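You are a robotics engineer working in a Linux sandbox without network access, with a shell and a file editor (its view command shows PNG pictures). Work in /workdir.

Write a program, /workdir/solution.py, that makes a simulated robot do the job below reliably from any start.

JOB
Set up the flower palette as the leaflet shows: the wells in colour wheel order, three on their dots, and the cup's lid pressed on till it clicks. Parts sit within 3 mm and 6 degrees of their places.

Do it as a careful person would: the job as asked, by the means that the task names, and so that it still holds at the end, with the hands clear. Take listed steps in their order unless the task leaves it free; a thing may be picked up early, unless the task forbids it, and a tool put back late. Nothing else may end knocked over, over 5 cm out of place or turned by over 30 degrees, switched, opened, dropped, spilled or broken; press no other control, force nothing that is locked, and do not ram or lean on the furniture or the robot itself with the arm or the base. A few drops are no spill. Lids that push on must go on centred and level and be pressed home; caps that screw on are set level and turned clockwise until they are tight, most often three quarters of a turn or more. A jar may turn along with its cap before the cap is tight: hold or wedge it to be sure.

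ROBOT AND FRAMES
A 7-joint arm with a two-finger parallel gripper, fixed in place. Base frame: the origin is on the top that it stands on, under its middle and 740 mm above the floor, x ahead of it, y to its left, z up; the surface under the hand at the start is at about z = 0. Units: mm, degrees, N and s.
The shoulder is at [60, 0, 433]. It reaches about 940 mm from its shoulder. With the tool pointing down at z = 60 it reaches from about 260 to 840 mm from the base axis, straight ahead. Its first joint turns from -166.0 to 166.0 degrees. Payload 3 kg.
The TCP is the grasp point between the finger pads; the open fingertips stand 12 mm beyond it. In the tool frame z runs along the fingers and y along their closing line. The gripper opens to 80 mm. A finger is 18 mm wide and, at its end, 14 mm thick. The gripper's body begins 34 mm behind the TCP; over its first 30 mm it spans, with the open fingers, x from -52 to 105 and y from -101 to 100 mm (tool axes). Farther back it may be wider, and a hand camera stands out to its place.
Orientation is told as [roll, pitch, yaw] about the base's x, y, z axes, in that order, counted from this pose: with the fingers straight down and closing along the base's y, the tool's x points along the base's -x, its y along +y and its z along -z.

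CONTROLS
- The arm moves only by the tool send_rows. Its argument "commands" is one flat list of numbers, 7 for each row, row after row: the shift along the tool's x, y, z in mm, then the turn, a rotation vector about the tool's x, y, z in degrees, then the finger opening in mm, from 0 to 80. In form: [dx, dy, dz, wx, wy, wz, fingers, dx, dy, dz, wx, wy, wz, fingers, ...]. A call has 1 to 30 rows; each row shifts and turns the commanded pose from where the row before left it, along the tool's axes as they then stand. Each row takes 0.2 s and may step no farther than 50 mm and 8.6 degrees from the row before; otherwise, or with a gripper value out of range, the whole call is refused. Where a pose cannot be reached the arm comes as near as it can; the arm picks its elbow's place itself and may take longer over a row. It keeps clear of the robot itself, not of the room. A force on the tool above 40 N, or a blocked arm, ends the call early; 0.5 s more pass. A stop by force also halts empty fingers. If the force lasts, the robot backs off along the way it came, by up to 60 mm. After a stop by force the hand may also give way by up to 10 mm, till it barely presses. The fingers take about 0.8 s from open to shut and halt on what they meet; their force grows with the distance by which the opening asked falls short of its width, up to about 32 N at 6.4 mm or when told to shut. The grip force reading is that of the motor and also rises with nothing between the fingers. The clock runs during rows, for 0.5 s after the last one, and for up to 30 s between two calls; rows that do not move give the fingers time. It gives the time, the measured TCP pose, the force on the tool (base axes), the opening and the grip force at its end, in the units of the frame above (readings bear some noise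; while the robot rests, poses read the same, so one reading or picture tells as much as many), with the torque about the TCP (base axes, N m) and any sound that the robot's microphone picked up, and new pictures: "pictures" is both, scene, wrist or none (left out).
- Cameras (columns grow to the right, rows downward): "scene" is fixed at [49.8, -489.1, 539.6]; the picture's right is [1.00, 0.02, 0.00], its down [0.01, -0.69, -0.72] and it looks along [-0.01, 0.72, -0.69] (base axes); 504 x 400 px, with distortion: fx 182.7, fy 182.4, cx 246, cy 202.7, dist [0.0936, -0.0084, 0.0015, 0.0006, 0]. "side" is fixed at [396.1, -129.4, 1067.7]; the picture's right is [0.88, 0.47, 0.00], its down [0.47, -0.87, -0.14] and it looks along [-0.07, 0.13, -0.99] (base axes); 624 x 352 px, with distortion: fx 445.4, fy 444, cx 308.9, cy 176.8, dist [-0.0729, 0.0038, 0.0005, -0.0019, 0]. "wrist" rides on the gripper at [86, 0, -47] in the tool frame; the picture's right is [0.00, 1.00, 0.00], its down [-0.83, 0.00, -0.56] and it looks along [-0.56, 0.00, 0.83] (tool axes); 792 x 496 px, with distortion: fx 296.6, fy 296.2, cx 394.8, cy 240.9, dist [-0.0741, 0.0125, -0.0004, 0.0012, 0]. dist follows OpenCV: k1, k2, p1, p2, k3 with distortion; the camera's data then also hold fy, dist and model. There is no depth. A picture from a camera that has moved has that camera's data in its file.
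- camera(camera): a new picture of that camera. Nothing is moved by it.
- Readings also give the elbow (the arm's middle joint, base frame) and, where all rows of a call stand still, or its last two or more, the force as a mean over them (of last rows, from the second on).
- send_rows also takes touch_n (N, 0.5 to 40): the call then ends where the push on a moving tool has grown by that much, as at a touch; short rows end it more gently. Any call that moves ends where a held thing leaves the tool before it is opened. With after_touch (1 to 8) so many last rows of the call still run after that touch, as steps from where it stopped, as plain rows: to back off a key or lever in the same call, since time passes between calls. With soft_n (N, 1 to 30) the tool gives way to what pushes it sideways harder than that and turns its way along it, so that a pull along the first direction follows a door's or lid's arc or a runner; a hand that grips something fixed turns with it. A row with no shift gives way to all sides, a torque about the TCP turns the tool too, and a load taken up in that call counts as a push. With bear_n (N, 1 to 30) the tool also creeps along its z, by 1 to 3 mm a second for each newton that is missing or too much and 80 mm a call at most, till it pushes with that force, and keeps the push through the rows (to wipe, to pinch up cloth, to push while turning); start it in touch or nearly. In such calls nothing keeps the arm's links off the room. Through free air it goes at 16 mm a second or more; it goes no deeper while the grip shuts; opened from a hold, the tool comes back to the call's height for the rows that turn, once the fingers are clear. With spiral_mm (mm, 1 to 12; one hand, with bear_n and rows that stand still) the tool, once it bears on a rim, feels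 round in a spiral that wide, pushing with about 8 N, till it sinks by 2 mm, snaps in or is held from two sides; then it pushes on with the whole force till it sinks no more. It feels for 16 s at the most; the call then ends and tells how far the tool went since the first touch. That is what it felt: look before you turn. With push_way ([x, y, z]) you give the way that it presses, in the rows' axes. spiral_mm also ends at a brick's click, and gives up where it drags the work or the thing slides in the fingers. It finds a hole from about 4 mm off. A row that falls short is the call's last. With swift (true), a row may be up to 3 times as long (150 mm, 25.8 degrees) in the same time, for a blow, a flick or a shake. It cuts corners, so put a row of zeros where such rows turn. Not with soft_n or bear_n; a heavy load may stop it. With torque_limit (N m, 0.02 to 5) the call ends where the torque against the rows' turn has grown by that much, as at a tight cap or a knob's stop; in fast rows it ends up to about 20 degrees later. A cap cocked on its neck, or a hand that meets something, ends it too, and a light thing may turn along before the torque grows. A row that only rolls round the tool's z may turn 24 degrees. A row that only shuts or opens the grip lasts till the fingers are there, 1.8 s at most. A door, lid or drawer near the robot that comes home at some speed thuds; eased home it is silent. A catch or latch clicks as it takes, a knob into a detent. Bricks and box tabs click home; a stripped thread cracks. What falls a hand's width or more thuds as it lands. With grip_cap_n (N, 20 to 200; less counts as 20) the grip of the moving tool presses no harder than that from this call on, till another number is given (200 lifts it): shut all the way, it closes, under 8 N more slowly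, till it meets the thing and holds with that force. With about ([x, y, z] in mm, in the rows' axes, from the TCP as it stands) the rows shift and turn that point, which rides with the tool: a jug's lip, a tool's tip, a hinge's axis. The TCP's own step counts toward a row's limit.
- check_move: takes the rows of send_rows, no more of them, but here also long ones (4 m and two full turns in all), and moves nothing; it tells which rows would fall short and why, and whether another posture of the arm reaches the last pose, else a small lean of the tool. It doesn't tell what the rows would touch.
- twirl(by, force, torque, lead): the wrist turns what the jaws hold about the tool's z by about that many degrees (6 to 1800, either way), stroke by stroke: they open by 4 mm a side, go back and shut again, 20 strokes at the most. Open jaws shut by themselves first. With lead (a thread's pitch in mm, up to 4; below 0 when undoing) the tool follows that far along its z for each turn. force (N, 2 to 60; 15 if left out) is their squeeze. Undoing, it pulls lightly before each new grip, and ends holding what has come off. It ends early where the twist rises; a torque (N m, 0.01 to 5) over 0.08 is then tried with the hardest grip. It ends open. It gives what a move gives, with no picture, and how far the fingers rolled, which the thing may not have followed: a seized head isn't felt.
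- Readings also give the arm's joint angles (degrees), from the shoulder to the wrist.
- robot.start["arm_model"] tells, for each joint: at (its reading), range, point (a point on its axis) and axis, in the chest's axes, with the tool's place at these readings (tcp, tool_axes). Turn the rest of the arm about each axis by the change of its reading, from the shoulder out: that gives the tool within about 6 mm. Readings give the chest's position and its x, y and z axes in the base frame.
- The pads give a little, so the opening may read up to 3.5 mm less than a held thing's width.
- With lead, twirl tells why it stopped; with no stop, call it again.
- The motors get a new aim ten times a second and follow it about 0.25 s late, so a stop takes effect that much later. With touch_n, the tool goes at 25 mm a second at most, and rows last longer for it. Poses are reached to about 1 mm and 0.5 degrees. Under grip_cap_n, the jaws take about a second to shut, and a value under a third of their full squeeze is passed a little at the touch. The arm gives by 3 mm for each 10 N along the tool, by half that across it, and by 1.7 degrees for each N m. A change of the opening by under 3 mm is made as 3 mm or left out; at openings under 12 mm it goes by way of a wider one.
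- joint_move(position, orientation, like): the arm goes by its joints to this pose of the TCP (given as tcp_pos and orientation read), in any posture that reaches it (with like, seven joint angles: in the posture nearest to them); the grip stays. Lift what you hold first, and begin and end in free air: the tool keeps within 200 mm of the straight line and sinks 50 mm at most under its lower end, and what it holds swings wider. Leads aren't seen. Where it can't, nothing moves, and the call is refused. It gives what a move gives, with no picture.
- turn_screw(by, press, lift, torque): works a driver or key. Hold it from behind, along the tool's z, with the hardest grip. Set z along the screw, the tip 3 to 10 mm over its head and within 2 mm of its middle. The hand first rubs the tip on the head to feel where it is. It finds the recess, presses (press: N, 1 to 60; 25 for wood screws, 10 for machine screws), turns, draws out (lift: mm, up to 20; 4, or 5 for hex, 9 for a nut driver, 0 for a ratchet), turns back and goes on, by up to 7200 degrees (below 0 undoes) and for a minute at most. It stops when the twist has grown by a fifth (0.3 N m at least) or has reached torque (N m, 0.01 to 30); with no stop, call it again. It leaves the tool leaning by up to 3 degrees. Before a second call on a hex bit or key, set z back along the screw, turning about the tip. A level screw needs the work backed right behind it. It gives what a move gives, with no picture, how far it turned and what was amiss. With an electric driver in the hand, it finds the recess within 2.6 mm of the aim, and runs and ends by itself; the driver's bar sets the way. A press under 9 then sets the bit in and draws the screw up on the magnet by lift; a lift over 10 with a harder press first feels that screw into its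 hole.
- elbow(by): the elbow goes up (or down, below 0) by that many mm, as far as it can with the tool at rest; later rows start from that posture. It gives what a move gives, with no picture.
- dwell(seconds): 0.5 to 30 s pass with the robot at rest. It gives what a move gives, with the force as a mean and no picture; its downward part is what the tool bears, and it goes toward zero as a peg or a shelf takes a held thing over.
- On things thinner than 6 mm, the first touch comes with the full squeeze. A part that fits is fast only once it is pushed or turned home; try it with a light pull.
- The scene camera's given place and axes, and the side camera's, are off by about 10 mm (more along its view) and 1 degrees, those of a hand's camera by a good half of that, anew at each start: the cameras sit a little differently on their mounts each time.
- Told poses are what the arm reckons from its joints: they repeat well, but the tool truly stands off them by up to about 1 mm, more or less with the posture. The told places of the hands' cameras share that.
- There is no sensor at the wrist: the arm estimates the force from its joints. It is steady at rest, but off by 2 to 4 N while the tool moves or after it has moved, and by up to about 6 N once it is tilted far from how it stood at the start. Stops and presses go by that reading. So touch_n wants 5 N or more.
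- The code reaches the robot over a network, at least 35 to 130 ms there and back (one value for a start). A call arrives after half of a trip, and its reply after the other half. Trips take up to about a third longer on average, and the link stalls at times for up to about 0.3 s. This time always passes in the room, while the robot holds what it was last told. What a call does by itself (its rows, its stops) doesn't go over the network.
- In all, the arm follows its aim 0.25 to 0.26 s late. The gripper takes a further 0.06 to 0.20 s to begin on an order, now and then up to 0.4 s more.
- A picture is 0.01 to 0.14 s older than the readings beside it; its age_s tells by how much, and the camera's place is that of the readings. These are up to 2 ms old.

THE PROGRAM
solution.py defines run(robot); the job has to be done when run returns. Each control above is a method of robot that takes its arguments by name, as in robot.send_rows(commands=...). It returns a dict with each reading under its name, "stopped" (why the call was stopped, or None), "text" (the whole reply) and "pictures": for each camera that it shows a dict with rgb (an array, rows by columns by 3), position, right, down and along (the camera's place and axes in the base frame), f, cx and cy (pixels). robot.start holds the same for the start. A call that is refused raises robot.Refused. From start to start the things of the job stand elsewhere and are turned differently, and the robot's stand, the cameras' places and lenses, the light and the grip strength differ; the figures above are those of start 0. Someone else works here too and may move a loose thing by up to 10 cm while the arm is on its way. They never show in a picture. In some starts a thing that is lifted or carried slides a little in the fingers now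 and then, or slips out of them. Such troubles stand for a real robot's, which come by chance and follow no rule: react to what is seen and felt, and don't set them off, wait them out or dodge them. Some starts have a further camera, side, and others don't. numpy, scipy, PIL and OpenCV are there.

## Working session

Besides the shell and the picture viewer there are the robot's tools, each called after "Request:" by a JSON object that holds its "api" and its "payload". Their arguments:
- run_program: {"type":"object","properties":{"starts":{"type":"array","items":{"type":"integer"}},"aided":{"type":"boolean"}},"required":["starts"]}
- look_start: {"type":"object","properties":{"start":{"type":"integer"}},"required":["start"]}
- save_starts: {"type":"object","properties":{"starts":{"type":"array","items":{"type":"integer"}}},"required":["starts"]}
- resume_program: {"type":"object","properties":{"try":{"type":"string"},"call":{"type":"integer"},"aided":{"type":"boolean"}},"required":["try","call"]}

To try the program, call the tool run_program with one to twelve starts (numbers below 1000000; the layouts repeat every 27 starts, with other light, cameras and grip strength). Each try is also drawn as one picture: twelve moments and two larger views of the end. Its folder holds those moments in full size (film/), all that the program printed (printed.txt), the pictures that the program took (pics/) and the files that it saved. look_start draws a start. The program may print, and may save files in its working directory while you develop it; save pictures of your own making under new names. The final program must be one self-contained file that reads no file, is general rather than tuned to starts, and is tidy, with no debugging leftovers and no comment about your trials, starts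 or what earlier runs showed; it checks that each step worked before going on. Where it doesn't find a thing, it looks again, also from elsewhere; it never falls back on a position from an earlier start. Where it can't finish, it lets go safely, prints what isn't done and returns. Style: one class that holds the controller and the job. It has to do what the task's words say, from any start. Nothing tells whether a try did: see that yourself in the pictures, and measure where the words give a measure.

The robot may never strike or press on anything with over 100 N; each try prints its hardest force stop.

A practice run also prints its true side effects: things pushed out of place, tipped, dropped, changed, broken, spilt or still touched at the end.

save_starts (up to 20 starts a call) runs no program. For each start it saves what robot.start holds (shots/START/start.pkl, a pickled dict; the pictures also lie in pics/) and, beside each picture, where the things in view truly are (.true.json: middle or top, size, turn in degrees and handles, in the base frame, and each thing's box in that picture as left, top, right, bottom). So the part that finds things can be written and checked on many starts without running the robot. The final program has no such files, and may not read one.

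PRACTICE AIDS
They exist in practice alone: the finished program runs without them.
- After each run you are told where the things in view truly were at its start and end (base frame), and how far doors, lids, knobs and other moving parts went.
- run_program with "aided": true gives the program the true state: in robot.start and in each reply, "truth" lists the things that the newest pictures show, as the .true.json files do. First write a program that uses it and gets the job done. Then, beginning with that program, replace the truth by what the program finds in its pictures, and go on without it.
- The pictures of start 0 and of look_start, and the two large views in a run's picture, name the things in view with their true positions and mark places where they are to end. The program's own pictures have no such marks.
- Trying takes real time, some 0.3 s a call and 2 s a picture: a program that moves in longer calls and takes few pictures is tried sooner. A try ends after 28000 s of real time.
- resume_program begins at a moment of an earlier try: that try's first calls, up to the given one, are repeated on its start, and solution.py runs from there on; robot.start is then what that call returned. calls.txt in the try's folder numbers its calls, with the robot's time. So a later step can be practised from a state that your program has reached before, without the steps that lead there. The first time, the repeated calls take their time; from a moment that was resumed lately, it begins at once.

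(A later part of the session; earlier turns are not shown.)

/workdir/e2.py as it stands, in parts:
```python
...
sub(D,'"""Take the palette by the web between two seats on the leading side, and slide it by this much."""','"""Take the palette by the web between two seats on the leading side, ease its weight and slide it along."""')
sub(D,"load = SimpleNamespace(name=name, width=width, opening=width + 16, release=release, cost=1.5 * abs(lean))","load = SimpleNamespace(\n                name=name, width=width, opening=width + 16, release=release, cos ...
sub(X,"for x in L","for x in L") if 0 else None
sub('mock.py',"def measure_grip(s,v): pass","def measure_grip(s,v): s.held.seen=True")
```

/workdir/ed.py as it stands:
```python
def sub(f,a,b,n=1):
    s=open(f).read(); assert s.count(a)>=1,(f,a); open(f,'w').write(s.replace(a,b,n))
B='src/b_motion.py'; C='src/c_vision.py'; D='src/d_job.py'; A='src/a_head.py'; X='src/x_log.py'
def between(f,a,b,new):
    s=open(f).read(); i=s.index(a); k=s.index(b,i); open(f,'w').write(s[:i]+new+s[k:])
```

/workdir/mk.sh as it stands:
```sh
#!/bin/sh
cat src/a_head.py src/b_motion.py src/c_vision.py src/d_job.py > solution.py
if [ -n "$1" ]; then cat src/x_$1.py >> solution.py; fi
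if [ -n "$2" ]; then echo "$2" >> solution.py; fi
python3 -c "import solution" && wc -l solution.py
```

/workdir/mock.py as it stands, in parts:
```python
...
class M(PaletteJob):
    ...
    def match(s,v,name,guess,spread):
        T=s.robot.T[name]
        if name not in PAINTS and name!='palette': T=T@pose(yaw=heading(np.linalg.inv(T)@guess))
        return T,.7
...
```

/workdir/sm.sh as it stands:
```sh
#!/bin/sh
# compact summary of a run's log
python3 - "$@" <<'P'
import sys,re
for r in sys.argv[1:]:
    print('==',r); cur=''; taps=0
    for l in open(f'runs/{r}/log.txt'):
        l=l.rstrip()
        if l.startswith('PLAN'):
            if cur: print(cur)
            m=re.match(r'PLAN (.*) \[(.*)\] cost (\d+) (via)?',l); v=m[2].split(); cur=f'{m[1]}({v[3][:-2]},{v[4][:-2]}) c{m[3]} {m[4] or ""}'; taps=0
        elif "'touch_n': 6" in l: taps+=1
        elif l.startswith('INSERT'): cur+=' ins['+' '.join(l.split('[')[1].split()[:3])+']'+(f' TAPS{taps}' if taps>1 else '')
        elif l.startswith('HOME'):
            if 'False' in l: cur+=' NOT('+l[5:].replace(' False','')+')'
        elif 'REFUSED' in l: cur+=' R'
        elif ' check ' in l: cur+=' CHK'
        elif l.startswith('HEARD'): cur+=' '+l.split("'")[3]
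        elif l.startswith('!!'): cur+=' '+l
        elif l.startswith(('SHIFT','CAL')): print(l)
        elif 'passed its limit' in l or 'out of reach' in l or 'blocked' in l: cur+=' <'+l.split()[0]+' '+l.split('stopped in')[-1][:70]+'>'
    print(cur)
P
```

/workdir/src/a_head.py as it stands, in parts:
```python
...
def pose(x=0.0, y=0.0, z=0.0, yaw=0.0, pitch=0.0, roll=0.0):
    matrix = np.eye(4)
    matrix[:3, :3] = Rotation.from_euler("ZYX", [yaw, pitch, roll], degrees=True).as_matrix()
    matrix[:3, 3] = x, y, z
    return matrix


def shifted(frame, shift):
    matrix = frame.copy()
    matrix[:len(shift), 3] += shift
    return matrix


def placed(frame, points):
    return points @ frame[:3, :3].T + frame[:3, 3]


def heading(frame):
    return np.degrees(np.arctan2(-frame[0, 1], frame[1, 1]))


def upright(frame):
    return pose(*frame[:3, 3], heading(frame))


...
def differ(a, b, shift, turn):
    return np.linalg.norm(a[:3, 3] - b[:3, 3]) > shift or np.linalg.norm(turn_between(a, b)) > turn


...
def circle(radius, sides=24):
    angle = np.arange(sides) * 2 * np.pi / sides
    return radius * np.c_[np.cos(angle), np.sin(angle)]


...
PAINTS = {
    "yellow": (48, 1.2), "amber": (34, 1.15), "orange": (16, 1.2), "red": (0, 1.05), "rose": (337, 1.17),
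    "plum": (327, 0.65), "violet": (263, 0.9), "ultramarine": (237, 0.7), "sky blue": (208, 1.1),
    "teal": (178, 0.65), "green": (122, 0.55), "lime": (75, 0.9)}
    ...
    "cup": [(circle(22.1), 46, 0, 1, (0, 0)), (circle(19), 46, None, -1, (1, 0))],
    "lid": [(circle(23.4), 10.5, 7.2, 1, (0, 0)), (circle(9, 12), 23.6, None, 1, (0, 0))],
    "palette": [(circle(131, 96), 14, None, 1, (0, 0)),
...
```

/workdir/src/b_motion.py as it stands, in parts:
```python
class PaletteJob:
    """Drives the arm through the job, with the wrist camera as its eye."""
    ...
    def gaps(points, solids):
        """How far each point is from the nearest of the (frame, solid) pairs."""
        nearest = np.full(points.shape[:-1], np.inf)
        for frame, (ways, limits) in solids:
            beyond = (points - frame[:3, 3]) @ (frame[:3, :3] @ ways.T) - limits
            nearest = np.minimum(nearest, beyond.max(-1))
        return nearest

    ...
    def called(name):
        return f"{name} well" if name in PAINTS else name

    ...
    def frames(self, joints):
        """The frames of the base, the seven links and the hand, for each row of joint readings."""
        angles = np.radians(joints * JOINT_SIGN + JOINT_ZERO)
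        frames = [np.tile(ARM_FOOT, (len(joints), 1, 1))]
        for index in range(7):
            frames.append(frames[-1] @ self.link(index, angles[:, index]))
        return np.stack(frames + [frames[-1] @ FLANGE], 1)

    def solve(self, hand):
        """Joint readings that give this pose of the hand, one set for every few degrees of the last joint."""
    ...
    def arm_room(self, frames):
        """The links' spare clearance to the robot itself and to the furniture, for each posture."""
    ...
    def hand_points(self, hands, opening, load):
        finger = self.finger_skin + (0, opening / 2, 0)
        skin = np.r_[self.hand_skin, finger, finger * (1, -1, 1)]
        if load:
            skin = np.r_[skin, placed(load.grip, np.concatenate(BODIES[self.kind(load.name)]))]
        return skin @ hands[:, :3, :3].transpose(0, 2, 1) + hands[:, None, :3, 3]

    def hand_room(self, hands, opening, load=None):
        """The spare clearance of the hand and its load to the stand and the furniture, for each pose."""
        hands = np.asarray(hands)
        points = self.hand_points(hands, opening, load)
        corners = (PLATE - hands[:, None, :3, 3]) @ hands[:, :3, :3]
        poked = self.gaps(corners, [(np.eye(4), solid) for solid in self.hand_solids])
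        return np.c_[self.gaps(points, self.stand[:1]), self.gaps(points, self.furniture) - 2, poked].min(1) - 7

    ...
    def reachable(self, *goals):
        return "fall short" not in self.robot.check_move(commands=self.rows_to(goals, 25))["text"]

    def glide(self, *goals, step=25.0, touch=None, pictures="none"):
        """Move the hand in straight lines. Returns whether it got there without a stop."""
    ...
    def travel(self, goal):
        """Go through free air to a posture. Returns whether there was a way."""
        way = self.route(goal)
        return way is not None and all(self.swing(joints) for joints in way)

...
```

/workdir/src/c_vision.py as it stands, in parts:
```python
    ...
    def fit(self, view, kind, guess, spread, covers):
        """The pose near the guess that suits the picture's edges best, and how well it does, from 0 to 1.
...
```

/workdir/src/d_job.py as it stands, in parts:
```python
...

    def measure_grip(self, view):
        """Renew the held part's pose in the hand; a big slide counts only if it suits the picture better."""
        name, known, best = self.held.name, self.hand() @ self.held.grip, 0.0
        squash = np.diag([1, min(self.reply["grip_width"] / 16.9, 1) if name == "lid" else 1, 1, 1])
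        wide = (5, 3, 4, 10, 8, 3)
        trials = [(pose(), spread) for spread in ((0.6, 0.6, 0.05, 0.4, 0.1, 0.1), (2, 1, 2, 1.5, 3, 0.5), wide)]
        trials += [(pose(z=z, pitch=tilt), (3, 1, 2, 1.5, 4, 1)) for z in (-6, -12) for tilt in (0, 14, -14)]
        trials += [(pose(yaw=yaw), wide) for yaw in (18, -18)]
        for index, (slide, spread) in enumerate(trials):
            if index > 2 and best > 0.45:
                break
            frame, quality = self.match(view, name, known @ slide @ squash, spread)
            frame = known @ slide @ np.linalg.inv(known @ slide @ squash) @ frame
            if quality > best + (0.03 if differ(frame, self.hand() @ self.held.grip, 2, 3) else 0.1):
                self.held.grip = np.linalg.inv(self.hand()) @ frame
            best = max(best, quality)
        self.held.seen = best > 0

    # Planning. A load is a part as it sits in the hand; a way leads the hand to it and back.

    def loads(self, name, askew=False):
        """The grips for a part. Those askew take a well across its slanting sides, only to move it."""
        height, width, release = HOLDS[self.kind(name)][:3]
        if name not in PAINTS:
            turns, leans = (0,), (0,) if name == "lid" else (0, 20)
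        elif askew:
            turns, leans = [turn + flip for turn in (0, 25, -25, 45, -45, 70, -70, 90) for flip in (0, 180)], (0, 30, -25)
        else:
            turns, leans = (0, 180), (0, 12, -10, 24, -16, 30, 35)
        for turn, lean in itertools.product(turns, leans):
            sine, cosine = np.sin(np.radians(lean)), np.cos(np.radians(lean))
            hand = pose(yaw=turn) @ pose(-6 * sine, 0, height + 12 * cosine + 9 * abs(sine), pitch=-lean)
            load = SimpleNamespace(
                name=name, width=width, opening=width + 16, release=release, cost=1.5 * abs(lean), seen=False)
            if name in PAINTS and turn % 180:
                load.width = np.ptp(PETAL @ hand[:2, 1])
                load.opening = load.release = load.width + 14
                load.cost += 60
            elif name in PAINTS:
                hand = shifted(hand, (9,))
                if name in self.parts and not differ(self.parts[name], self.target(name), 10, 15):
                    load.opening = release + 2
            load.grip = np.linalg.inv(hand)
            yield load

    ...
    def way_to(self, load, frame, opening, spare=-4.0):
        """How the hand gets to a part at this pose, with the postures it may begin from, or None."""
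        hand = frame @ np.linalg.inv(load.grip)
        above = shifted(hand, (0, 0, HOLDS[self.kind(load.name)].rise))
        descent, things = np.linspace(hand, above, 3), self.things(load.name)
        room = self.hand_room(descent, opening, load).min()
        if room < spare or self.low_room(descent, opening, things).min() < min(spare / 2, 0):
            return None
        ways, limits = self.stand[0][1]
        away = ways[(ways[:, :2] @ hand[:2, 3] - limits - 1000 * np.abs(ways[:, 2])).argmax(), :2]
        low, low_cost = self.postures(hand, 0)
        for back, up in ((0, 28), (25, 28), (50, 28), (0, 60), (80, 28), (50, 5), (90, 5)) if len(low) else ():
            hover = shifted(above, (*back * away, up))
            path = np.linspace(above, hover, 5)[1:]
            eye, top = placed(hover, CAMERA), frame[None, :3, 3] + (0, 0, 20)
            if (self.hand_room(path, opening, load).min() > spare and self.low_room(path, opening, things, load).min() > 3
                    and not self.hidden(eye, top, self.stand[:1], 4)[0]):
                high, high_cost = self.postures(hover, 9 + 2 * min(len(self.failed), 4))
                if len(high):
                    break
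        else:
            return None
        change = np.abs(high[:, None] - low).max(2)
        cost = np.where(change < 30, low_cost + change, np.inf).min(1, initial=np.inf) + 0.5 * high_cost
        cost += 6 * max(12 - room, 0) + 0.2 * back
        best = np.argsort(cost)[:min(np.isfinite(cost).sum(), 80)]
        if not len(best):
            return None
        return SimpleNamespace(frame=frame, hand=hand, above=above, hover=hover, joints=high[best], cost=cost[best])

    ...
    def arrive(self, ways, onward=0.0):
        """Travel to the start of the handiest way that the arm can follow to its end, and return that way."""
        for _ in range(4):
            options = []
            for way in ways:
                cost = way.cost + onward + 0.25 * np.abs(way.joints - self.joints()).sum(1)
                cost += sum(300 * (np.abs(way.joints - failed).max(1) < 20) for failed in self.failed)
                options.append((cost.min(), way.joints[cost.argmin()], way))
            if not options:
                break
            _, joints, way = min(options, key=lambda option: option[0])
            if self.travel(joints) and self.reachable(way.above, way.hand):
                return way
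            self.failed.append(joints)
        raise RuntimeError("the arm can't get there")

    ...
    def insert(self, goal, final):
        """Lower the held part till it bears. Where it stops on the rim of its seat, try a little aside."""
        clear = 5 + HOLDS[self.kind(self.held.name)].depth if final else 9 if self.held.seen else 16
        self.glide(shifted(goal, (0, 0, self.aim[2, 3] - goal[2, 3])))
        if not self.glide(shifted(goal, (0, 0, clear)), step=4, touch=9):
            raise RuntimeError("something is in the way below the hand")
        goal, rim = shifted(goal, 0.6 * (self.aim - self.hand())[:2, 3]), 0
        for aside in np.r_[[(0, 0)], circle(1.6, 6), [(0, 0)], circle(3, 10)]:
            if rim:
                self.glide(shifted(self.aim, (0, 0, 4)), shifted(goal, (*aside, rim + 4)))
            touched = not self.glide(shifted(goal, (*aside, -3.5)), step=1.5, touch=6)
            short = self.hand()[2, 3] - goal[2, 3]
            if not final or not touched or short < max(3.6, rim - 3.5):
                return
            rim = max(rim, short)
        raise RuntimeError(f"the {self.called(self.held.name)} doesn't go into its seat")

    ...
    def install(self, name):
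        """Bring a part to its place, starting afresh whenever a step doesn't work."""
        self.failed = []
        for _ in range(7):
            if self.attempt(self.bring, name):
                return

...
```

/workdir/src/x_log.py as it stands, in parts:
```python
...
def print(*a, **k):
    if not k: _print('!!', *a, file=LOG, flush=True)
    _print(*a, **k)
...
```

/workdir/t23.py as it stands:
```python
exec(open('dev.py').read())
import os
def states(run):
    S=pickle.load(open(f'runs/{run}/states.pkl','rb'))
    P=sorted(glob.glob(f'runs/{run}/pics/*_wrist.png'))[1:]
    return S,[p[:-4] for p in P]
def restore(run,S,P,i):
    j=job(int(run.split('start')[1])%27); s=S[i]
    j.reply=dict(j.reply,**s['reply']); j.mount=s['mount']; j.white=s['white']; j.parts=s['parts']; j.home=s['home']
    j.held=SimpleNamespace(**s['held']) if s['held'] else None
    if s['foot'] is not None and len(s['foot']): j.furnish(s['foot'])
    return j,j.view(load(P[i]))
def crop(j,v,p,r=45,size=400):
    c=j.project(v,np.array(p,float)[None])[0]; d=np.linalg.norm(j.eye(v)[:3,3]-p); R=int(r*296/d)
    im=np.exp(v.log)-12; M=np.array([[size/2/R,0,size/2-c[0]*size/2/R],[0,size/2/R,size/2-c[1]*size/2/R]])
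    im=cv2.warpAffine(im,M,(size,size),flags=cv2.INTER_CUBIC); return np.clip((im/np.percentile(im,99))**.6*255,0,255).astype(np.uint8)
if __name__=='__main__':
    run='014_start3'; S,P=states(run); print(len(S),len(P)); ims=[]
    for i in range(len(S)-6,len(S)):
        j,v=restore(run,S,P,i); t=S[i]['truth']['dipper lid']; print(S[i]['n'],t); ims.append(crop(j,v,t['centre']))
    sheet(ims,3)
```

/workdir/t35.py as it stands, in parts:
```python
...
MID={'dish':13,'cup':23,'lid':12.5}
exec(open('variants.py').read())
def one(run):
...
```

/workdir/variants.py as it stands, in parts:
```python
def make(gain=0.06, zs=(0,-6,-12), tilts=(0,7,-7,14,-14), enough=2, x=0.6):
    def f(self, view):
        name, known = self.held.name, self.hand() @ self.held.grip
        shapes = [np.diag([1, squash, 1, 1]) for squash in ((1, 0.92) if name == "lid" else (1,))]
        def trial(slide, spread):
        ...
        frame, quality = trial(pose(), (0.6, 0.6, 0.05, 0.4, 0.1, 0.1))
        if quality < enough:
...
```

```bash
cd /workdir; python3 - <<'P'
from ed import *
sub(A,'''[(circle(23.4), 10.5, 7.2, 1, (0, 0)), (circle(9, 12), 23.6, None, 1, (0, 0))]''','''[(circle(23.4), 10.8, 7.8, 1, (0, 0)), (circle(9.3, 12), 23.9, None, 1, (0, 0))]''')
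between(D,'    def measure_grip(self, view):','    # Planning.','''    def measure_grip(self, view):
        """Renew the held part's pose in the hand. A slide counts only if it suits the picture clearly better."""
        load, known = self.held, self.hand() @ self.held.grip
        shapes = [np.diag([1, squash, 1, 1]) for squash in ((1, 0.92) if load.name == "lid" else (1,))]

        def best(slides, spread):
            return max((self.match(view, load.name, known @ slide @ shape, spread)
                        for slide in slides for shape in shapes), key=lambda fit: fit[1])

        fits = [best([pose()], (0.6, 0.6, 0.05, 0.4, 0.1, 0.1))]
        if fits[0][1] < 0.6:
            tilts, play = ((0, 7, -7, 14, -14), 2) if load.name in PAINTS else ((0,), 0.3)
            slides = [pose(z=10 - drop, pitch=tilt) @ pose(z=-10) for drop in (0, 6, 12) for tilt in tilts]
            fits.append(best(slides, (0.6, 0.6, 2, 0.4, play, 0.3)))
            if load.askew:
                fits.append(best([pose(yaw=yaw) for yaw in (0, 18, -18)], (4, 3, 1.5, 8, 4, 2)))
        frame, quality = max(fits, key=lambda fit: fit[1] + 0.1 * (fit is fits[0]))
        load.seen = quality > 0
        if load.seen:
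            frame[:3, :3] = Rotation.from_matrix(frame[:3, :3]).as_matrix()
            load.grip = np.linalg.inv(self.hand()) @ frame

''')
sub(D,'''            load = SimpleNamespace(
                name=name, width=width, opening=width + 16, release=release, cost=1.5 * abs(lean), seen=False)
            if name in PAINTS and turn % 180:''','''            load = SimpleNamespace(name=name, width=width, opening=width + 16, release=release,
                                   cost=1.5 * abs(lean), askew=turn % 180 != 0, seen=False)
            if load.askew:''')
between(D,'''        goal, rim = shifted(goal, 0.6''','''        raise RuntimeError(f"the {self.called(self.held.name)} doesn't go''','''        goal, taps = shifted(goal, 0.6 * (self.aim - self.hand())[:2, 3]), []
        for radius, count, round_deepest in ((0, 1, False), (1.6, 6, False), (1.2, 5, True), (3, 10, False), (1.2, 5, True)):
            for aside in circle(radius, count) + (min(taps)[1:] if round_deepest else 0):
                rim = max(taps)[0] if taps else 0
                if taps:
                    self.glide(shifted(self.aim, (0, 0, 4)), shifted(goal, (*aside, rim + 4)))
                touched = not self.glide(shifted(goal, (*aside, -3.5)), step=1.5, touch=6)
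                taps.append((self.hand()[2, 3] - goal[2, 3], *aside))
                if not final or not touched or taps[-1][0] < max(3.6, rim - 3.5):
                    return
''')
sub(D,"Where it stops on the rim of its seat, try a little aside.","Where it stops on the rim of its seat, feel round for the way in.")
P
cat > t39.py <<'P'
exec(open('t23.py').read().split("if __name__")[0])
run='027_start21'; S,P=states(run); i=[k for k,s in enumerate(S) if s['n']<321][-1]; j,v=restore(run,S,P,i)
F=upright(j.parts['teal']); print(F[:3,3],heading(F))
for askew in (False,True):
  for load in j.loads('teal',askew):
    hand=F@np.linalg.inv(load.grip); pts=j.hand_points(hand[None],load.opening,None)[0]; g=j.gaps(pts,j.stand[:1]); k=g.argmin()
    J=j.solve(hand); ar=j.arm_room(j.frames(J)).max() if len(J) else -99
    w=j.way_to(load,F,load.opening,-1.5)
    g_=np.linalg.inv(load.grip)
    if g[k]>0: print(askew,Rotation.from_matrix(g_[:3,:3]).as_euler('ZYX',degrees=True).round()[:2],'room %.1f'%j.hand_room([hand],load.opening)[0],'gap %.1f'%g[k],placed(np.linalg.inv(hand),pts[k]).round(),pts[k].round(),'arm %.0f'%ar,w and w.cost.min().round())
P
python3 t39.py
```

```text
[178.50499499  74.13848386   1.71096886] -3.1219365483938013
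False [ 0. 16.] room -2.2 gap 4.8 [-52. -16.  49.] [152.  60.  85.] arm 26 None
False [180. -24.] room 7.8 gap 14.8 [100. -15.  55.] [122.  92. 115.] arm -9 None
False [180. -30.] room 14.7 gap 21.7 [100. -15.  55.] [132.  92. 122.] arm -4 None
False [180. -35.] room 18.7 gap 25.7 [86. 15. 64.] [156.  60. 126.] arm 4 121.0
True [ 0. 25.] room 8.8 gap 15.8 [-52. -16.  49.] [163.  59.  90.] arm 29 184.0
True [180. -30.] room 14.7 gap 21.7 [100. -15.  55.] [132.  92. 122.] arm -4 None
True [-155.  -30.] room -6.0 gap 1.0 [  20. -102.   45.] [148. 172.  73.] arm -13 None
```

```bash
cd /workdir; python3 - <<'P'
from ed import *
sub(D,'''            if self.travel(joints) and self.reachable(way.above, way.hand):
                return way
''','''            if self.travel(joints):
                if self.reachable(way.above, way.hand):
                    return way
                self.barred.append(way.hand)
''')
sub(D,'''        hand = frame @ np.linalg.inv(load.grip)
        above = shifted(''','''        hand = frame @ np.linalg.inv(load.grip)
        if sum(not differ(hand, barred, 5, 3) for barred in self.barred) > 2:
            return None
        above = shifted(''')
sub(D,'''        self.failed = []
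''','''        self.failed, self.barred = [], []
''')
sub(B,'''        self.failed = []
''','''        self.failed = []
        self.barred = []
''')
s=open('t23.py').read().replace("j.held=SimpleNamespace(**s['held']) if","j.held=SimpleNamespace(**{'askew':s['held']['cost']>=60,**s['held']}) if"); open('t23.py','w').write(s)
open('variants.py','w').write("VARIANTS={'cur':PaletteJob.measure_grip}\n")
P
./mk.sh log; python3 mock.py 21 2>&1 | tail -4; python3 t35.py
```

```text
1320 solution.py
== 21
The palette is set up.
  t 552 calls 364 pics 134 cpu 17 ['cal6', 'amber:via(-0,-25)', 'violet:via(-0,-25)']
020_start10 231 violet cur [ 1.6 -0.4 -0.8  0.9  3.7] 0 105.0
020_start11 267 sky blue cur [ 0.6 -3.1  1.  -4.5 -0.8] 2 60.0
020_start11 294 sky blue cur [ 2.1  1.6  2.2 -0.2  0.2] 1 0.0
020_start9 75 amber cur [-0.   1.3  2.3  0.8 -1.7] 2 18.0
024_start12 113 orange cur [ 0.6  0.6 -0.4 -2.2 -9.9] 10 0.0
024_start12 204 plum cur [ -6.6  -6.8   3.4 -26.9   0.7] 0 97.5
024_start4 107 amber cur [0.1 0.6 2.4 0.6 2.1] 0 18.0
027_start16 88 amber cur [ 0.4 -2.3 -3.6  0.1  7.7] 1 45.0
027_start21 82 amber cur [ 1.7 -2.   4.4  0.1 -0.2] 2 37.5
027_start21 240 violet cur [0.7 0.1 3.6 0.1 7.6] 5 37.5
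well cur 297 mean [-0.71 -0.    0.58 -0.03  0.12] sd [0.75 0.7  0.58 0.39 0.7 ] max [3.6 2.1 3.1 2.2 9.9] >1.2: 105 >2: 24
dish cur 25 mean [-0.07 -0.02  0.3   0.    0.14] sd [0.45 0.39 0.55 0.   0.3 ] max [1.  0.8 1.2 0.  1. ] >1.2: 0 >2: 0
cup cur 25 mean [-0.32 -0.04 -0.27  0.    0.14] sd [0.52 0.48 0.36 0.   0.19] max [1.2 1.1 0.8 0.  0.7] >1.2: 2 >2: 0
lid cur 25 mean [ 0.19 -0.   -0.27  0.    0.18] sd [0.51 0.49 0.65 0.   0.13] max [1.4 1.2 1.5 0.  0.4] >1.2: 3 >2: 0
```

Request:
{"api": "run_program", "payload": {"starts": [21,25,26,19,27,62,39,20], "aided": true}}

```text
start 21: the program ran to its end; ended at 797 s after 593 calls; force stops 0; side effects: none; picture: runs/028_start21/film.png
truly, at the start (base frame, mm): palette base middle [291.0, 320.0, 10.0], turned -95.0 degrees; yellow well middle [300.0, 605.0, 14.0], turned -102.0 degrees; amber well middle [181.0, 2.0, 14.0], turned -89.0 degrees; orange well middle [214.0, 567.0, 14.0], turned -1.0 degrees; red well middle [386.0, 531.0, 14.0], turned -91.0 degrees; rose well middle [300.0, 679.0, 14.0], turned -79.0 degrees; plum well middle [386.0, 679.0, 14.0], turned -92.0 degrees; violet well middle [183.0, -72.0, 14.0], turned -79.0 degrees; ultramarine well middle [214.0, 679.0, 14.0], turned -93.0 degrees; sky blue well middle [300.0, 531.0, 14.0], turned -81.0 degrees; teal well middle [179.0, 76.0, 14.0], turned -93.0 degrees; green well middle [95.0, 575.0, 10.0], turned -94.0 degrees; lime well middle [386.0, 605.0, 14.0], turned -95.0 degrees; round mixing dish middle [311.0, 58.0, 17.0], turned 91.0 degrees; dipper cup middle [274.0, -61.0, 27.0], turned 91.0 degrees; dipper lid middle [357.0, -59.0, 17.0], turned 91.0 degrees
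truly, at the end (base frame, mm): palette base middle [291.0, 320.0, 10.0], turned -95.0 degrees; yellow well middle [384.0, 311.0, 24.0], turned -95.0 degrees; amber well middle [367.0, 266.0, 24.0], turned -125.0 degrees; orange well middle [329.0, 235.0, 24.0], turned -155.0 degrees; red well middle [282.0, 226.0, 24.0], turned 174.0 degrees; rose well middle [237.0, 243.0, 24.0], turned 145.0 degrees; plum well middle [205.0, 281.0, 24.0], turned 115.0 degrees; violet well middle [198.0, 329.0, 24.0], turned 85.0 degrees; ultramarine well middle [214.0, 374.0, 24.0], turned 55.0 degrees; sky blue well middle [175.0, 3.0, 14.0], turned -118.0 degrees; teal well middle [299.0, 413.0, 24.0], turned -5.0 degrees; green well middle [345.0, 397.0, 24.0], turned -35.0 degrees; lime well middle [375.0, 359.0, 24.0], turned -65.0 degrees; round mixing dish middle [291.0, 321.0, 27.0], turned 146.0 degrees; dipper cup middle [291.0, 321.0, 41.0], turned 178.0 degrees; dipper lid middle [291.0, 321.0, 70.0], turned 146.0 degrees
A step didn't work: the fingers met something above the yellow well.
A step didn't work: the fingers met something above the yellow well.
A step didn't work: the fingers met something above the yellow well.
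A step didn't work: the fingers met something above the yellow well.
A step didn't work: the fingers met something above the yellow well.
A step didn't work: the fingers met something above the yellow well.
A step didn't work: the fingers met something above the yellow well.
A step didn't work: the violet well slipped out of the fingers.
A step didn't work: the sky blue well was not where it had been.
A step didn't work: the sky blue well has slid in the fingers.
A step didn't work: the way to the sky blue well's place has changed.
The hand has no way to take the sky blue well to its place.
A step didn't work: the arm can't get there.
The hand has no way to take the sky blue well to its place.
The hand has no way to take the sky blue well to its place.
Not in place: sky blue well.
t 797.1 calls 593

start 25: the program ran to its end; ended at 543 s after 413 calls; force stops 0; side effects: none; picture: runs/028_start25/film.png
truly, at the start (base frame, mm): palette base middle [293.0, 317.0, 10.0], turned -90.0 degrees; yellow well middle [313.0, 612.0, 14.0], turned -102.0 degrees; amber well middle [209.0, 34.0, 14.0], turned -94.0 degrees; orange well middle [227.0, 612.0, 14.0], turned -78.0 degrees; red well middle [399.0, 539.0, 14.0], turned -91.0 degrees; rose well middle [312.0, 686.0, 14.0], turned -79.0 degrees; plum well middle [398.0, 687.0, 14.0], turned -92.0 degrees; violet well middle [205.0, -40.0, 14.0], turned -84.0 degrees; ultramarine well middle [226.0, 686.0, 14.0], turned -93.0 degrees; sky blue well middle [313.0, 538.0, 14.0], turned -81.0 degrees; teal well middle [214.0, 108.0, 14.0], turned -98.0 degrees; green well middle [114.0, 638.0, 10.0], turned -124.0 degrees; lime well middle [399.0, 613.0, 14.0], turned -95.0 degrees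; round mixing dish middle [343.0, 78.0, 17.0], turned 86.0 degrees; dipper cup middle [296.0, -37.0, 27.0], turned 86.0 degrees; dipper lid middle [379.0, -42.0, 17.0], turned 86.0 degrees
truly, at the end (base frame, mm): palette base middle [293.0, 317.0, 10.0], turned -90.0 degrees; yellow well middle [386.0, 316.0, 24.0], turned -90.0 degrees; amber well middle [374.0, 270.0, 24.0], turned -120.0 degrees; orange well middle [340.0, 235.0, 24.0], turned -150.0 degrees; red well middle [293.0, 223.0, 24.0], turned 179.0 degrees; rose well middle [246.0, 235.0, 24.0], turned 149.0 degrees; plum well middle [211.0, 269.0, 24.0], turned 120.0 degrees; violet well middle [200.0, 317.0, 24.0], turned 90.0 degrees; ultramarine well middle [212.0, 363.0, 24.0], turned 60.0 degrees; sky blue well middle [246.0, 398.0, 24.0], turned 30.0 degrees; teal well middle [293.0, 411.0, 24.0], turned 0.0 degrees; green well middle [340.0, 398.0, 24.0], turned -30.0 degrees; lime well middle [374.0, 363.0, 24.0], turned -60.0 degrees; round mixing dish middle [293.0, 316.0, 27.0], turned 116.0 degrees; dipper cup middle [294.0, 315.0, 41.0], turned 147.0 degrees; dipper lid middle [294.0, 315.0, 70.0], turned 146.0 degrees
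The palette is set up.
t 543.1 calls 413

start 26: the program ran to its end; ended at 516 s after 398 calls; force stops 0; side effects: none; picture: runs/028_start26/film.png
truly, at the start (base frame, mm): palette base middle [283.0, -113.0, 10.0], turned -135.0 degrees; yellow well middle [499.0, 74.0, 14.0], turned -147.0 degrees; amber well middle [-16.0, -260.0, 14.0], turned -132.0 degrees; orange well middle [438.0, 135.0, 14.0], turned -123.0 degrees; red well middle [507.0, -39.0, 14.0], turned -136.0 degrees; rose well middle [551.0, 126.0, 14.0], turned -124.0 degrees; plum well middle [612.0, 66.0, 14.0], turned -137.0 degrees; violet well middle [-66.0, -315.0, 14.0], turned -122.0 degrees; ultramarine well middle [490.0, 187.0, 14.0], turned -138.0 degrees; sky blue well middle [446.0, 22.0, 14.0], turned -126.0 degrees; teal well middle [33.0, -205.0, 14.0], turned -136.0 degrees; green well middle [385.0, 83.0, 14.0], turned -127.0 degrees; lime well middle [559.0, 13.0, 14.0], turned -140.0 degrees; round mixing dish middle [116.0, -309.0, 17.0], turned 48.0 degrees; dipper cup middle [7.0, -370.0, 27.0], turned 48.0 degrees; dipper lid middle [69.0, -425.0, 17.0], turned 48.0 degrees
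truly, at the end (base frame, mm): palette base middle [310.0, -113.0, 10.0], turned -135.0 degrees; yellow well middle [376.0, -179.0, 24.0], turned -135.0 degrees; amber well middle [335.0, -204.0, 24.0], turned -165.0 degrees; orange well middle [286.0, -203.0, 24.0], turned 165.0 degrees; red well middle [243.0, -179.0, 24.0], turned 135.0 degrees; rose well middle [220.0, -137.0, 24.0], turned 105.0 degrees; plum well middle [220.0, -89.0, 24.0], turned 75.0 degrees; violet well middle [244.0, -46.0, 24.0], turned 45.0 degrees; ultramarine well middle [286.0, -22.0, 24.0], turned 15.0 degrees; sky blue well middle [334.0, -22.0, 24.0], turned -15.0 degrees; teal well middle [377.0, -46.0, 24.0], turned -45.0 degrees; green well middle [401.0, -88.0, 24.0], turned -75.0 degrees; lime well middle [401.0, -136.0, 24.0], turned -105.0 degrees; round mixing dish middle [311.0, -113.0, 27.0], turned 122.0 degrees; dipper cup middle [311.0, -113.0, 41.0], turned 123.0 degrees; dipper lid middle [311.0, -113.0, 70.0], turned -177.0 degrees
A step didn't work: the dish was not where it had been.
A step didn't work: the plum well stands differently than it seemed.
The palette is set up.
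t 516.0 calls 398

start 19: the program ran to its end; ended at 601 s after 441 calls; force stops 0; side effects: none; picture: runs/028_start19/film.png
truly, at the start (base frame, mm): palette base middle [220.0, -194.0, 10.0], turned -133.0 degrees; yellow well middle [428.0, 3.0, 14.0], turned -147.0 degrees; amber well middle [-84.0, -325.0, 14.0], turned -131.0 degrees; orange well middle [277.0, 147.0, 10.0], turned -81.0 degrees; red well middle [436.0, -110.0, 14.0], turned -136.0 degrees; rose well middle [480.0, 56.0, 14.0], turned -124.0 degrees; plum well middle [541.0, -5.0, 14.0], turned -137.0 degrees; violet well middle [-132.0, -381.0, 14.0], turned -121.0 degrees; ultramarine well middle [419.0, 117.0, 14.0], turned -138.0 degrees; sky blue well middle [375.0, -49.0, 14.0], turned -126.0 degrees; teal well middle [-35.0, -269.0, 14.0], turned -135.0 degrees; green well middle [315.0, 12.0, 14.0], turned -127.0 degrees; lime well middle [489.0, -57.0, 14.0], turned -140.0 degrees; round mixing dish middle [50.0, -371.0, 17.0], turned 49.0 degrees; dipper cup middle [-58.0, -434.0, 27.0], turned 49.0 degrees; dipper lid middle [5.0, -488.0, 17.0], turned 49.0 degrees
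truly, at the end (base frame, mm): palette base middle [241.0, -215.0, 10.0], turned -133.0 degrees; yellow well middle [310.0, -279.0, 24.0], turned -133.0 degrees; amber well middle [268.0, -305.0, 24.0], turned -163.0 degrees; orange well middle [219.0, -307.0, 24.0], turned 167.0 degrees; red well middle [177.0, -283.0, 24.0], turned 137.0 degrees; rose well middle [152.0, -242.0, 24.0], turned 106.0 degrees; plum well middle [150.0, -194.0, 24.0], turned 77.0 degrees; violet well middle [173.0, -150.0, 24.0], turned 46.0 degrees; ultramarine well middle [215.0, -125.0, 24.0], turned 16.0 degrees; sky blue well middle [263.0, -124.0, 24.0], turned -13.0 degrees; teal well middle [306.0, -147.0, 24.0], turned -44.0 degrees; green well middle [332.0, -188.0, 24.0], turned -73.0 degrees; lime well middle [332.0, -237.0, 24.0], turned -104.0 degrees; round mixing dish middle [242.0, -215.0, 27.0], turned 96.0 degrees; dipper cup middle [242.0, -216.0, 41.0], turned 99.0 degrees; dipper lid middle [242.0, -216.0, 70.0], turned 156.0 degrees
A step didn't work: the rose well slipped out of the fingers.
A step didn't work: the ultramarine well was not where it had been.
The palette is set up.
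t 600.7 calls 441

start 27: the program ran to its end; ended at 529 s after 402 calls; force stops 0; side effects: none; picture: runs/028_start27/film.png
truly, at the start (base frame, mm): palette base middle [354.0, -47.0, 10.0], turned -136.0 degrees; yellow well middle [581.0, 145.0, 14.0], turned -149.0 degrees; amber well middle [63.0, -219.0, 14.0], turned -133.0 degrees; orange well middle [470.0, 158.0, 14.0], turned -177.0 degrees; red well middle [586.0, 32.0, 14.0], turned -138.0 degrees; rose well middle [635.0, 196.0, 14.0], turned -126.0 degrees; plum well middle [694.0, 133.0, 14.0], turned -139.0 degrees; violet well middle [13.0, -273.0, 14.0], turned -123.0 degrees; ultramarine well middle [576.0, 258.0, 14.0], turned -140.0 degrees; sky blue well middle [527.0, 94.0, 14.0], turned -128.0 degrees; teal well middle [113.0, -164.0, 14.0], turned -137.0 degrees; green well middle [429.0, 286.0, 10.0], turned 73.0 degrees; lime well middle [640.0, 82.0, 14.0], turned -142.0 degrees; round mixing dish middle [194.0, -269.0, 17.0], turned 47.0 degrees; dipper cup middle [85.0, -329.0, 27.0], turned 47.0 degrees; dipper lid middle [146.0, -385.0, 17.0], turned 47.0 degrees
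truly, at the end (base frame, mm): palette base middle [354.0, -47.0, 10.0], turned -136.0 degrees; yellow well middle [419.0, -114.0, 24.0], turned -135.0 degrees; amber well middle [377.0, -139.0, 24.0], turned -166.0 degrees; orange well middle [329.0, -138.0, 24.0], turned 164.0 degrees; red well middle [287.0, -113.0, 24.0], turned 134.0 degrees; rose well middle [263.0, -71.0, 24.0], turned 104.0 degrees; plum well middle [264.0, -22.0, 24.0], turned 75.0 degrees; violet well middle [289.0, 20.0, 24.0], turned 44.0 degrees; ultramarine well middle [331.0, 44.0, 24.0], turned 14.0 degrees; sky blue well middle [379.0, 43.0, 24.0], turned -16.0 degrees; teal well middle [421.0, 18.0, 24.0], turned -46.0 degrees; green well middle [444.0, -24.0, 24.0], turned -76.0 degrees; lime well middle [444.0, -72.0, 24.0], turned -106.0 degrees; round mixing dish middle [354.0, -48.0, 27.0], turned 92.0 degrees; dipper cup middle [354.0, -48.0, 41.0], turned 121.0 degrees; dipper lid middle [354.0, -48.0, 70.0], turned 151.0 degrees
A step didn't work: the teal well slipped out of the fingers.
A step didn't work: the teal well was not where it had been.
The palette is set up.
t 529.2 calls 402

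start 62: the program ran to its end; ended at 639 s after 499 calls; force stops 0; side effects: none; picture: runs/028_start62/film.png
truly, at the start (base frame, mm): palette base middle [295.0, 25.0, 10.0], turned -93.0 degrees; yellow well middle [300.0, 312.0, 14.0], turned -104.0 degrees; amber well middle [191.0, -286.0, 14.0], turned -104.0 degrees; orange well middle [214.0, 254.0, 14.0], turned 175.0 degrees; red well middle [383.0, 235.0, 14.0], turned -93.0 degrees; rose well middle [302.0, 386.0, 14.0], turned -81.0 degrees; plum well middle [388.0, 383.0, 14.0], turned -94.0 degrees; violet well middle [173.0, -357.0, 14.0], turned -94.0 degrees; ultramarine well middle [216.0, 389.0, 14.0], turned -95.0 degrees; sky blue well middle [297.0, 238.0, 14.0], turned -83.0 degrees; teal well middle [210.0, -214.0, 14.0], turned -108.0 degrees; green well middle [94.0, 238.0, 10.0], turned 27.0 degrees; lime well middle [386.0, 309.0, 14.0], turned -97.0 degrees; round mixing dish middle [331.0, -268.0, 17.0], turned 76.0 degrees; dipper cup middle [263.0, -372.0, 27.0], turned 76.0 degrees; dipper lid middle [344.0, -393.0, 17.0], turned 76.0 degrees
truly, at the end (base frame, mm): palette base middle [306.0, 25.0, 10.0], turned -94.0 degrees; yellow well middle [399.0, 19.0, 24.0], turned -94.0 degrees; amber well middle [384.0, -27.0, 24.0], turned -124.0 degrees; orange well middle [348.0, -60.0, 24.0], turned -154.0 degrees; red well middle [300.0, -68.0, 24.0], turned 177.0 degrees; rose well middle [254.0, -53.0, 24.0], turned 146.0 degrees; plum well middle [222.0, -17.0, 24.0], turned 116.0 degrees; violet well middle [212.0, 31.0, 24.0], turned 86.0 degrees; ultramarine well middle [227.0, 77.0, 24.0], turned 55.0 degrees; sky blue well middle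 [265.0, 109.0, 24.0], turned 26.0 degrees; teal well middle [312.0, 119.0, 24.0], turned -3.0 degrees; green well middle [358.0, 103.0, 24.0], turned -34.0 degrees; lime well middle [389.0, 67.0, 24.0], turned -63.0 degrees; round mixing dish middle [306.0, 25.0, 27.0], turned 102.0 degrees; dipper cup middle [307.0, 24.0, 41.0], turned 132.0 degrees; dipper lid middle [307.0, 24.0, 70.0], turned 12.0 degrees
A step didn't work: the arm can't get there.
A step didn't work: the cup was not where it had been.
The palette is set up.
t 638.6 calls 499

start 39: the program ran to its end; ended at 583 s after 441 calls; force stops 0; side effects: none; picture: runs/028_start39/film.png
truly, at the start (base frame, mm): palette base middle [361.0, -60.0, 10.0], turned -133.0 degrees; yellow well middle [569.0, 145.0, 14.0], turned -147.0 degrees; amber well middle [52.0, -223.0, 14.0], turned -128.0 degrees; orange well middle [483.0, 218.0, 14.0], turned 116.0 degrees; red well middle [578.0, 32.0, 14.0], turned -136.0 degrees; rose well middle [622.0, 197.0, 14.0], turned -124.0 degrees; plum well middle [682.0, 136.0, 14.0], turned -137.0 degrees; violet well middle [7.0, -281.0, 14.0], turned -118.0 degrees; ultramarine well middle [561.0, 258.0, 14.0], turned -138.0 degrees; sky blue well middle [517.0, 93.0, 14.0], turned -126.0 degrees; teal well middle [98.0, -164.0, 14.0], turned -132.0 degrees; green well middle [378.0, 216.0, 10.0], turned -13.0 degrees; lime well middle [630.0, 84.0, 14.0], turned -140.0 degrees; round mixing dish middle [188.0, -262.0, 17.0], turned 52.0 degrees; dipper cup middle [83.0, -331.0, 27.0], turned 52.0 degrees; dipper lid middle [149.0, -382.0, 17.0], turned 52.0 degrees
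truly, at the end (base frame, mm): palette base middle [360.0, -60.0, 10.0], turned -133.0 degrees; yellow well middle [428.0, -124.0, 24.0], turned -133.0 degrees; amber well middle [387.0, -149.0, 24.0], turned -163.0 degrees; orange well middle [339.0, -152.0, 24.0], turned 167.0 degrees; red well middle [296.0, -129.0, 24.0], turned 137.0 degrees; rose well middle [270.0, -87.0, 24.0], turned 107.0 degrees; plum well middle [269.0, -39.0, 24.0], turned 77.0 degrees; violet well middle [292.0, 5.0, 24.0], turned 47.0 degrees; ultramarine well middle [334.0, 30.0, 24.0], turned 17.0 degrees; sky blue well middle [381.0, 32.0, 24.0], turned -12.0 degrees; teal well middle [424.0, 9.0, 24.0], turned -43.0 degrees; green well middle [450.0, -32.0, 24.0], turned -73.0 degrees; lime well middle [451.0, -81.0, 24.0], turned -103.0 degrees; round mixing dish middle [361.0, -60.0, 27.0], turned 99.0 degrees; dipper cup middle [361.0, -60.0, 41.0], turned 129.0 degrees; dipper lid middle [361.0, -60.0, 70.0], turned 99.0 degrees
A step didn't work: the orange well slipped out of the fingers.
A step didn't work: the orange well was not where it had been.
The palette is set up.
t 583.3 calls 441

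start 20: the program ran to its end; ended at 583 s after 432 calls; force stops 1, the hardest at 40 N; side effects: none; picture: runs/028_start20/film.png
truly, at the start (base frame, mm): palette base middle [389.0, -7.0, 10.0], turned -135.0 degrees; yellow well middle [614.0, 175.0, 14.0], turned -146.0 degrees; amber well middle [141.0, -162.0, 14.0], turned -135.0 degrees; orange well middle [551.0, 234.0, 14.0], turned -122.0 degrees; red well middle [624.0, 62.0, 14.0], turned -135.0 degrees; rose well middle [665.0, 228.0, 14.0], turned -123.0 degrees; plum well middle [727.0, 168.0, 14.0], turned -136.0 degrees; violet well middle [88.0, -214.0, 14.0], turned -125.0 degrees; ultramarine well middle [603.0, 287.0, 14.0], turned -137.0 degrees; sky blue well middle [562.0, 121.0, 14.0], turned -125.0 degrees; teal well middle [193.0, -110.0, 14.0], turned -139.0 degrees; green well middle [501.0, 327.0, 10.0], turned 53.0 degrees; lime well middle [676.0, 115.0, 14.0], turned -139.0 degrees; round mixing dish middle [270.0, -218.0, 17.0], turned 45.0 degrees; dipper cup middle [158.0, -273.0, 27.0], turned 45.0 degrees; dipper lid middle [217.0, -332.0, 17.0], turned 45.0 degrees
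truly, at the end (base frame, mm): palette base middle [389.0, -7.0, 10.0], turned -135.0 degrees; yellow well middle [455.0, -73.0, 24.0], turned -135.0 degrees; amber well middle [413.0, -97.0, 24.0], turned -165.0 degrees; orange well middle [364.0, -97.0, 24.0], turned 165.0 degrees; red well middle [322.0, -74.0, 24.0], turned 136.0 degrees; rose well middle [298.0, -32.0, 24.0], turned 105.0 degrees; plum well middle [299.0, 17.0, 24.0], turned 75.0 degrees; violet well middle [323.0, 59.0, 24.0], turned 45.0 degrees; ultramarine well middle [364.0, 83.0, 24.0], turned 15.0 degrees; sky blue well middle [413.0, 83.0, 24.0], turned -15.0 degrees; teal well middle [455.0, 60.0, 24.0], turned -45.0 degrees; green well middle [479.0, 17.0, 24.0], turned -75.0 degrees; lime well middle [479.0, -31.0, 24.0], turned -105.0 degrees; round mixing dish middle [388.0, -7.0, 27.0], turned 90.0 degrees; dipper cup middle [389.0, -8.0, 41.0], turned 120.0 degrees; dipper lid middle [389.0, -8.0, 70.0], turned 88.0 degrees
A step didn't work: the arm can't get there.
A step didn't work: the amber well slipped out of the fingers.
The palette is set up.
t 582.5 calls 432
```

```bash
cd /workdir; ./sm.sh 028_start21 028_start20 028_start62 | cut -c1-300; echo; awk '/PLAN yellow/{f++} f==1' runs/028_start21/log.txt | cut -c1-260 | head -30
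```

```text
== 028_start21
CAL 6 [-4.17 -7.64 -1.67 -0.28 -0.22 -0.36] [290.8 319.6 -0.0 -5.3 0.0 0.0]
SHIFT [0.0 0.0]
dish(0,-20) c114  ins[-0.5 -0.3 0.3]
yellow(180,0) c97  !! A step didn't work: the fingers met something above the yellow well.
yellow(0,-12) c200  !! A step didn't work: the fingers met something above the yellow well.
yellow(180,0) c267  !! A step didn't work: the fingers met something above the yellow well.
yellow(0,-12) c345  !! A step didn't work: the fingers met something above the yellow well.
yellow(180,0) c380  !! A step didn't work: the fingers met something above the yellow well.
yellow(180,0) c396  !! A step didn't work: the fingers met something above the yellow well.
yellow(0,-12) c468  !! A step didn't work: the fingers met something above the yellow well.
amber(0,25) c388 via ins[0.5 -0.0 0.6]
amber(180,-12) c200  ins[0.0 -0.1 0.8]
orange(180,0) c165  ins[-0.5 0.1 0.6]
red(180,0) c204  ins[-0.4 -0.2 2.8]
rose(180,10) c232  ins[-1.2 0.1 3.0]
plum(0,-12) c242  ins[-0.1 -0.1 0.5]
violet(0,25) c321 via ins[-0.7 -0.2 4.1]
violet(0,10) c223  !! A step didn't work: the violet well slipped out of the fingers.
violet(0,10) c216  ins[-0.9 0.2 3.1]
ultramarine(180,0) c168  ins[0.2 0.1 1.5]
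sky blue(0,0) c155  !! A step didn't work: the sky blue well was not where it had been.
sky blue(45,25) c252 via !! A step didn't work: the sky blue well has slid in the fingers. !! A step didn't work: the way to the sky blue well's place has changed. ins[-0.1 -0.1 2.0] !! The hand has no way to take the sky blue well to its place.
teal(180,-35) c319  CHK CHK CHK CHK !! A step didn't work: the arm can't get there.
teal(0,25) c410 via ins[0.3 0.6 4.7]
teal(0,16) c146  ins[-1.3 0.1 3.0] TAPS6
green(0,0) c115  ins[0.2 0.1 2.6]
lime(180,0) c146  ins[-0.3 -0.1 0.5]
yellow(180,0) c102  ins[-0.1 0.1 0.7] !! The hand has no way to take the sky blue well to its place.
cup(0,-20) c219  ins[0.5 0.3 0.5]
lid(0,0) c111  ins[-0.5 0.3 0.6] snap !! The hand has no way to take the sky blue well to its place. !! Not in place: sky blue well. !! t 797.1 calls 593
== 028_start20
CAL 6 [-2.57 -0.42 2.62 0.32 -0.54 -0.37] [388.9 -6.6 0.0 -45.0 0.0 0.0]
SHIFT [0.0 0.0]
dish(0,0) c103  ins[0.2 0.9 -1.0]
yellow(180,0) c99  ins[-0.8 0.1 0.3]
amber(180,-30) c239  !! A step didn't work: the arm can't get there. ins[-0.3 -0.2 2.4]
amber(180,-30) c201  !! A step didn't work: the amber well slipped out of the fingers.
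amber(180,-30) c201  ins[-0.2 -0.4 0.6]
orange(180,0) c114  ins[0.0 -0.4 0.6]
red(180,10) c185  ins[-0.1 -0.7 3.5]
rose(180,0) c233  ins[0.3 0.2 1.4]
plum(180,0) c262  ins[-0.4 0.4 0.7]
violet(135,-30) c263 via ins[0.4 -0.4 -0.1]
violet(180,0) c200  R ins[0.4 0.2 1.3]
ultramarine(180,0) c195  ins[-0.9 0.8 2.4]
sky blue(0,0) c161  ins[-0.1 -0.2 2.8]
teal(180,-30) c242  ins[-0.3 -0.4 0.7]
green(180,0) c109  ins[-0.4 -0.5 1.3]
lime(180,0) c96  ins[-0.5 -0.1 0.4]
cup(0,-20) c128  ins[-0.5 0.4 0.3]
lid(0,0) c100  ins[-0.4 -0.3 2.4] snap !! The palette is set up. !! t 582.5 calls 432
== 028_start62
CAL 6 [-7.49 -3.79 0.53 -0.29 0.17 -0.77] [294.9 24.6 -0.0 -3.3 0.0 0.0]
SHIFT [10.0 0.0]
dish(0,-20) c137  ins[0.0 0.3 1.7]
yellow(180,0) c112  ins[-0.3 0.1 0.3]
amber(180,0) c141  ins[-0.6 -0.6 2.8]
orange(0,0) c178  ins[-0.1 -0.1 0.8]
red(180,-12) c254  ins[-0.3 0.0 3.1]
rose(180,16) c365  ins[-0.2 -0.7 3.3]
plum(180,16) c309  ins[-0.7 0.1 0.7]
violet(0,-35) c382  CHK CHK CHK CHK !! A step didn't work: the arm can't get there. ins[-0.5 0.2 -0.1]
violet(180,16) c368  R R R R ins[-0.7 -0.7 2.9]
ultramarine(180,16) c442  ins[-1.2 -0.3 3.4]
sky blue(180,0) c275  R ins[-0.4 -0.4 0.5]
teal(180,-24) c216  ins[-0.1 0.2 1.1]
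green(155,-30) c225 via ins[-0.8 -0.1 0.6]
green(180,0) c114  ins[-0.2 -0.1 0.7]
lime(180,0) c100  ins[-0.5 0.0 2.7]
cup(0,-20) c155  !! A step didn't work: the cup was not where it had been.
cup(0,-20) c121  ins[-0.2 0.0 0.5]
lid(0,0) c223  R ins[0.4 0.4 0.9] snap NOT(green [0.0 -0.0 -0.0 0.0 0.0 0.1]) !! The palette is set up. !! t 638.6 calls 499

PLAN yellow [9.0 -0.0 19.5 180.0 0.0 0.0] cost 97  0.3s
  36 s t56.6 [291.0 322.0 94.5] F [0 -0 0] w48.3 q [50 28 3 140 -4 33 2]   
  37 j t59.3 [308.6 604.8 74.9] F [0 -0 1] w48.3 q [68 51 -1 98 1 32 79]   
  39 s t60.1 [308.7 604.4 74.8] F [0 -0 2] w48.3 q [68 51 -1 98 1 31 79] {'pictures': 'wrist'}  
    match yellow q0.69 d [0.7 -0.9 1.8 -0.2 0.0 0.2] tilt 0 err [0.5 -0.1 -0.4 0.1]
  40 s t61.4 [309.4 603.3 48.4] F [0 1 1] w48.3 q [68 54 -0 96 1 30 79]   
  41 s t62.2 [309.4 603.2 48.4] F [0 1 1] w48.3 q [68 54 -0 96 1 30 79] {'pictures': 'wrist'}  
    match yellow q0.64 d [0.4 -0.1 -0.0 -0.1 0.1 0.3] tilt 0 err [0.8 -0.3 -0.4 0.0]
  42 s t63.0 [309.4 603.2 48.4] F [0 1 1] w48.3 q [68 54 -0 96 1 30 79]   
  43 s t64.8 [309.7 603.4 36.1] F [-1 1 2] w48.3 q [68 56 -1 95 1 29 79] {'touch_n': 7} stopped in row 6: touch 
!! A step didn't work: the fingers met something above the yellow well.
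  44 s t66.2 [308.9 602.6 75.3] F [-0 1 0] w48.3 q [68 51 -1 98 1 31 79]   
```

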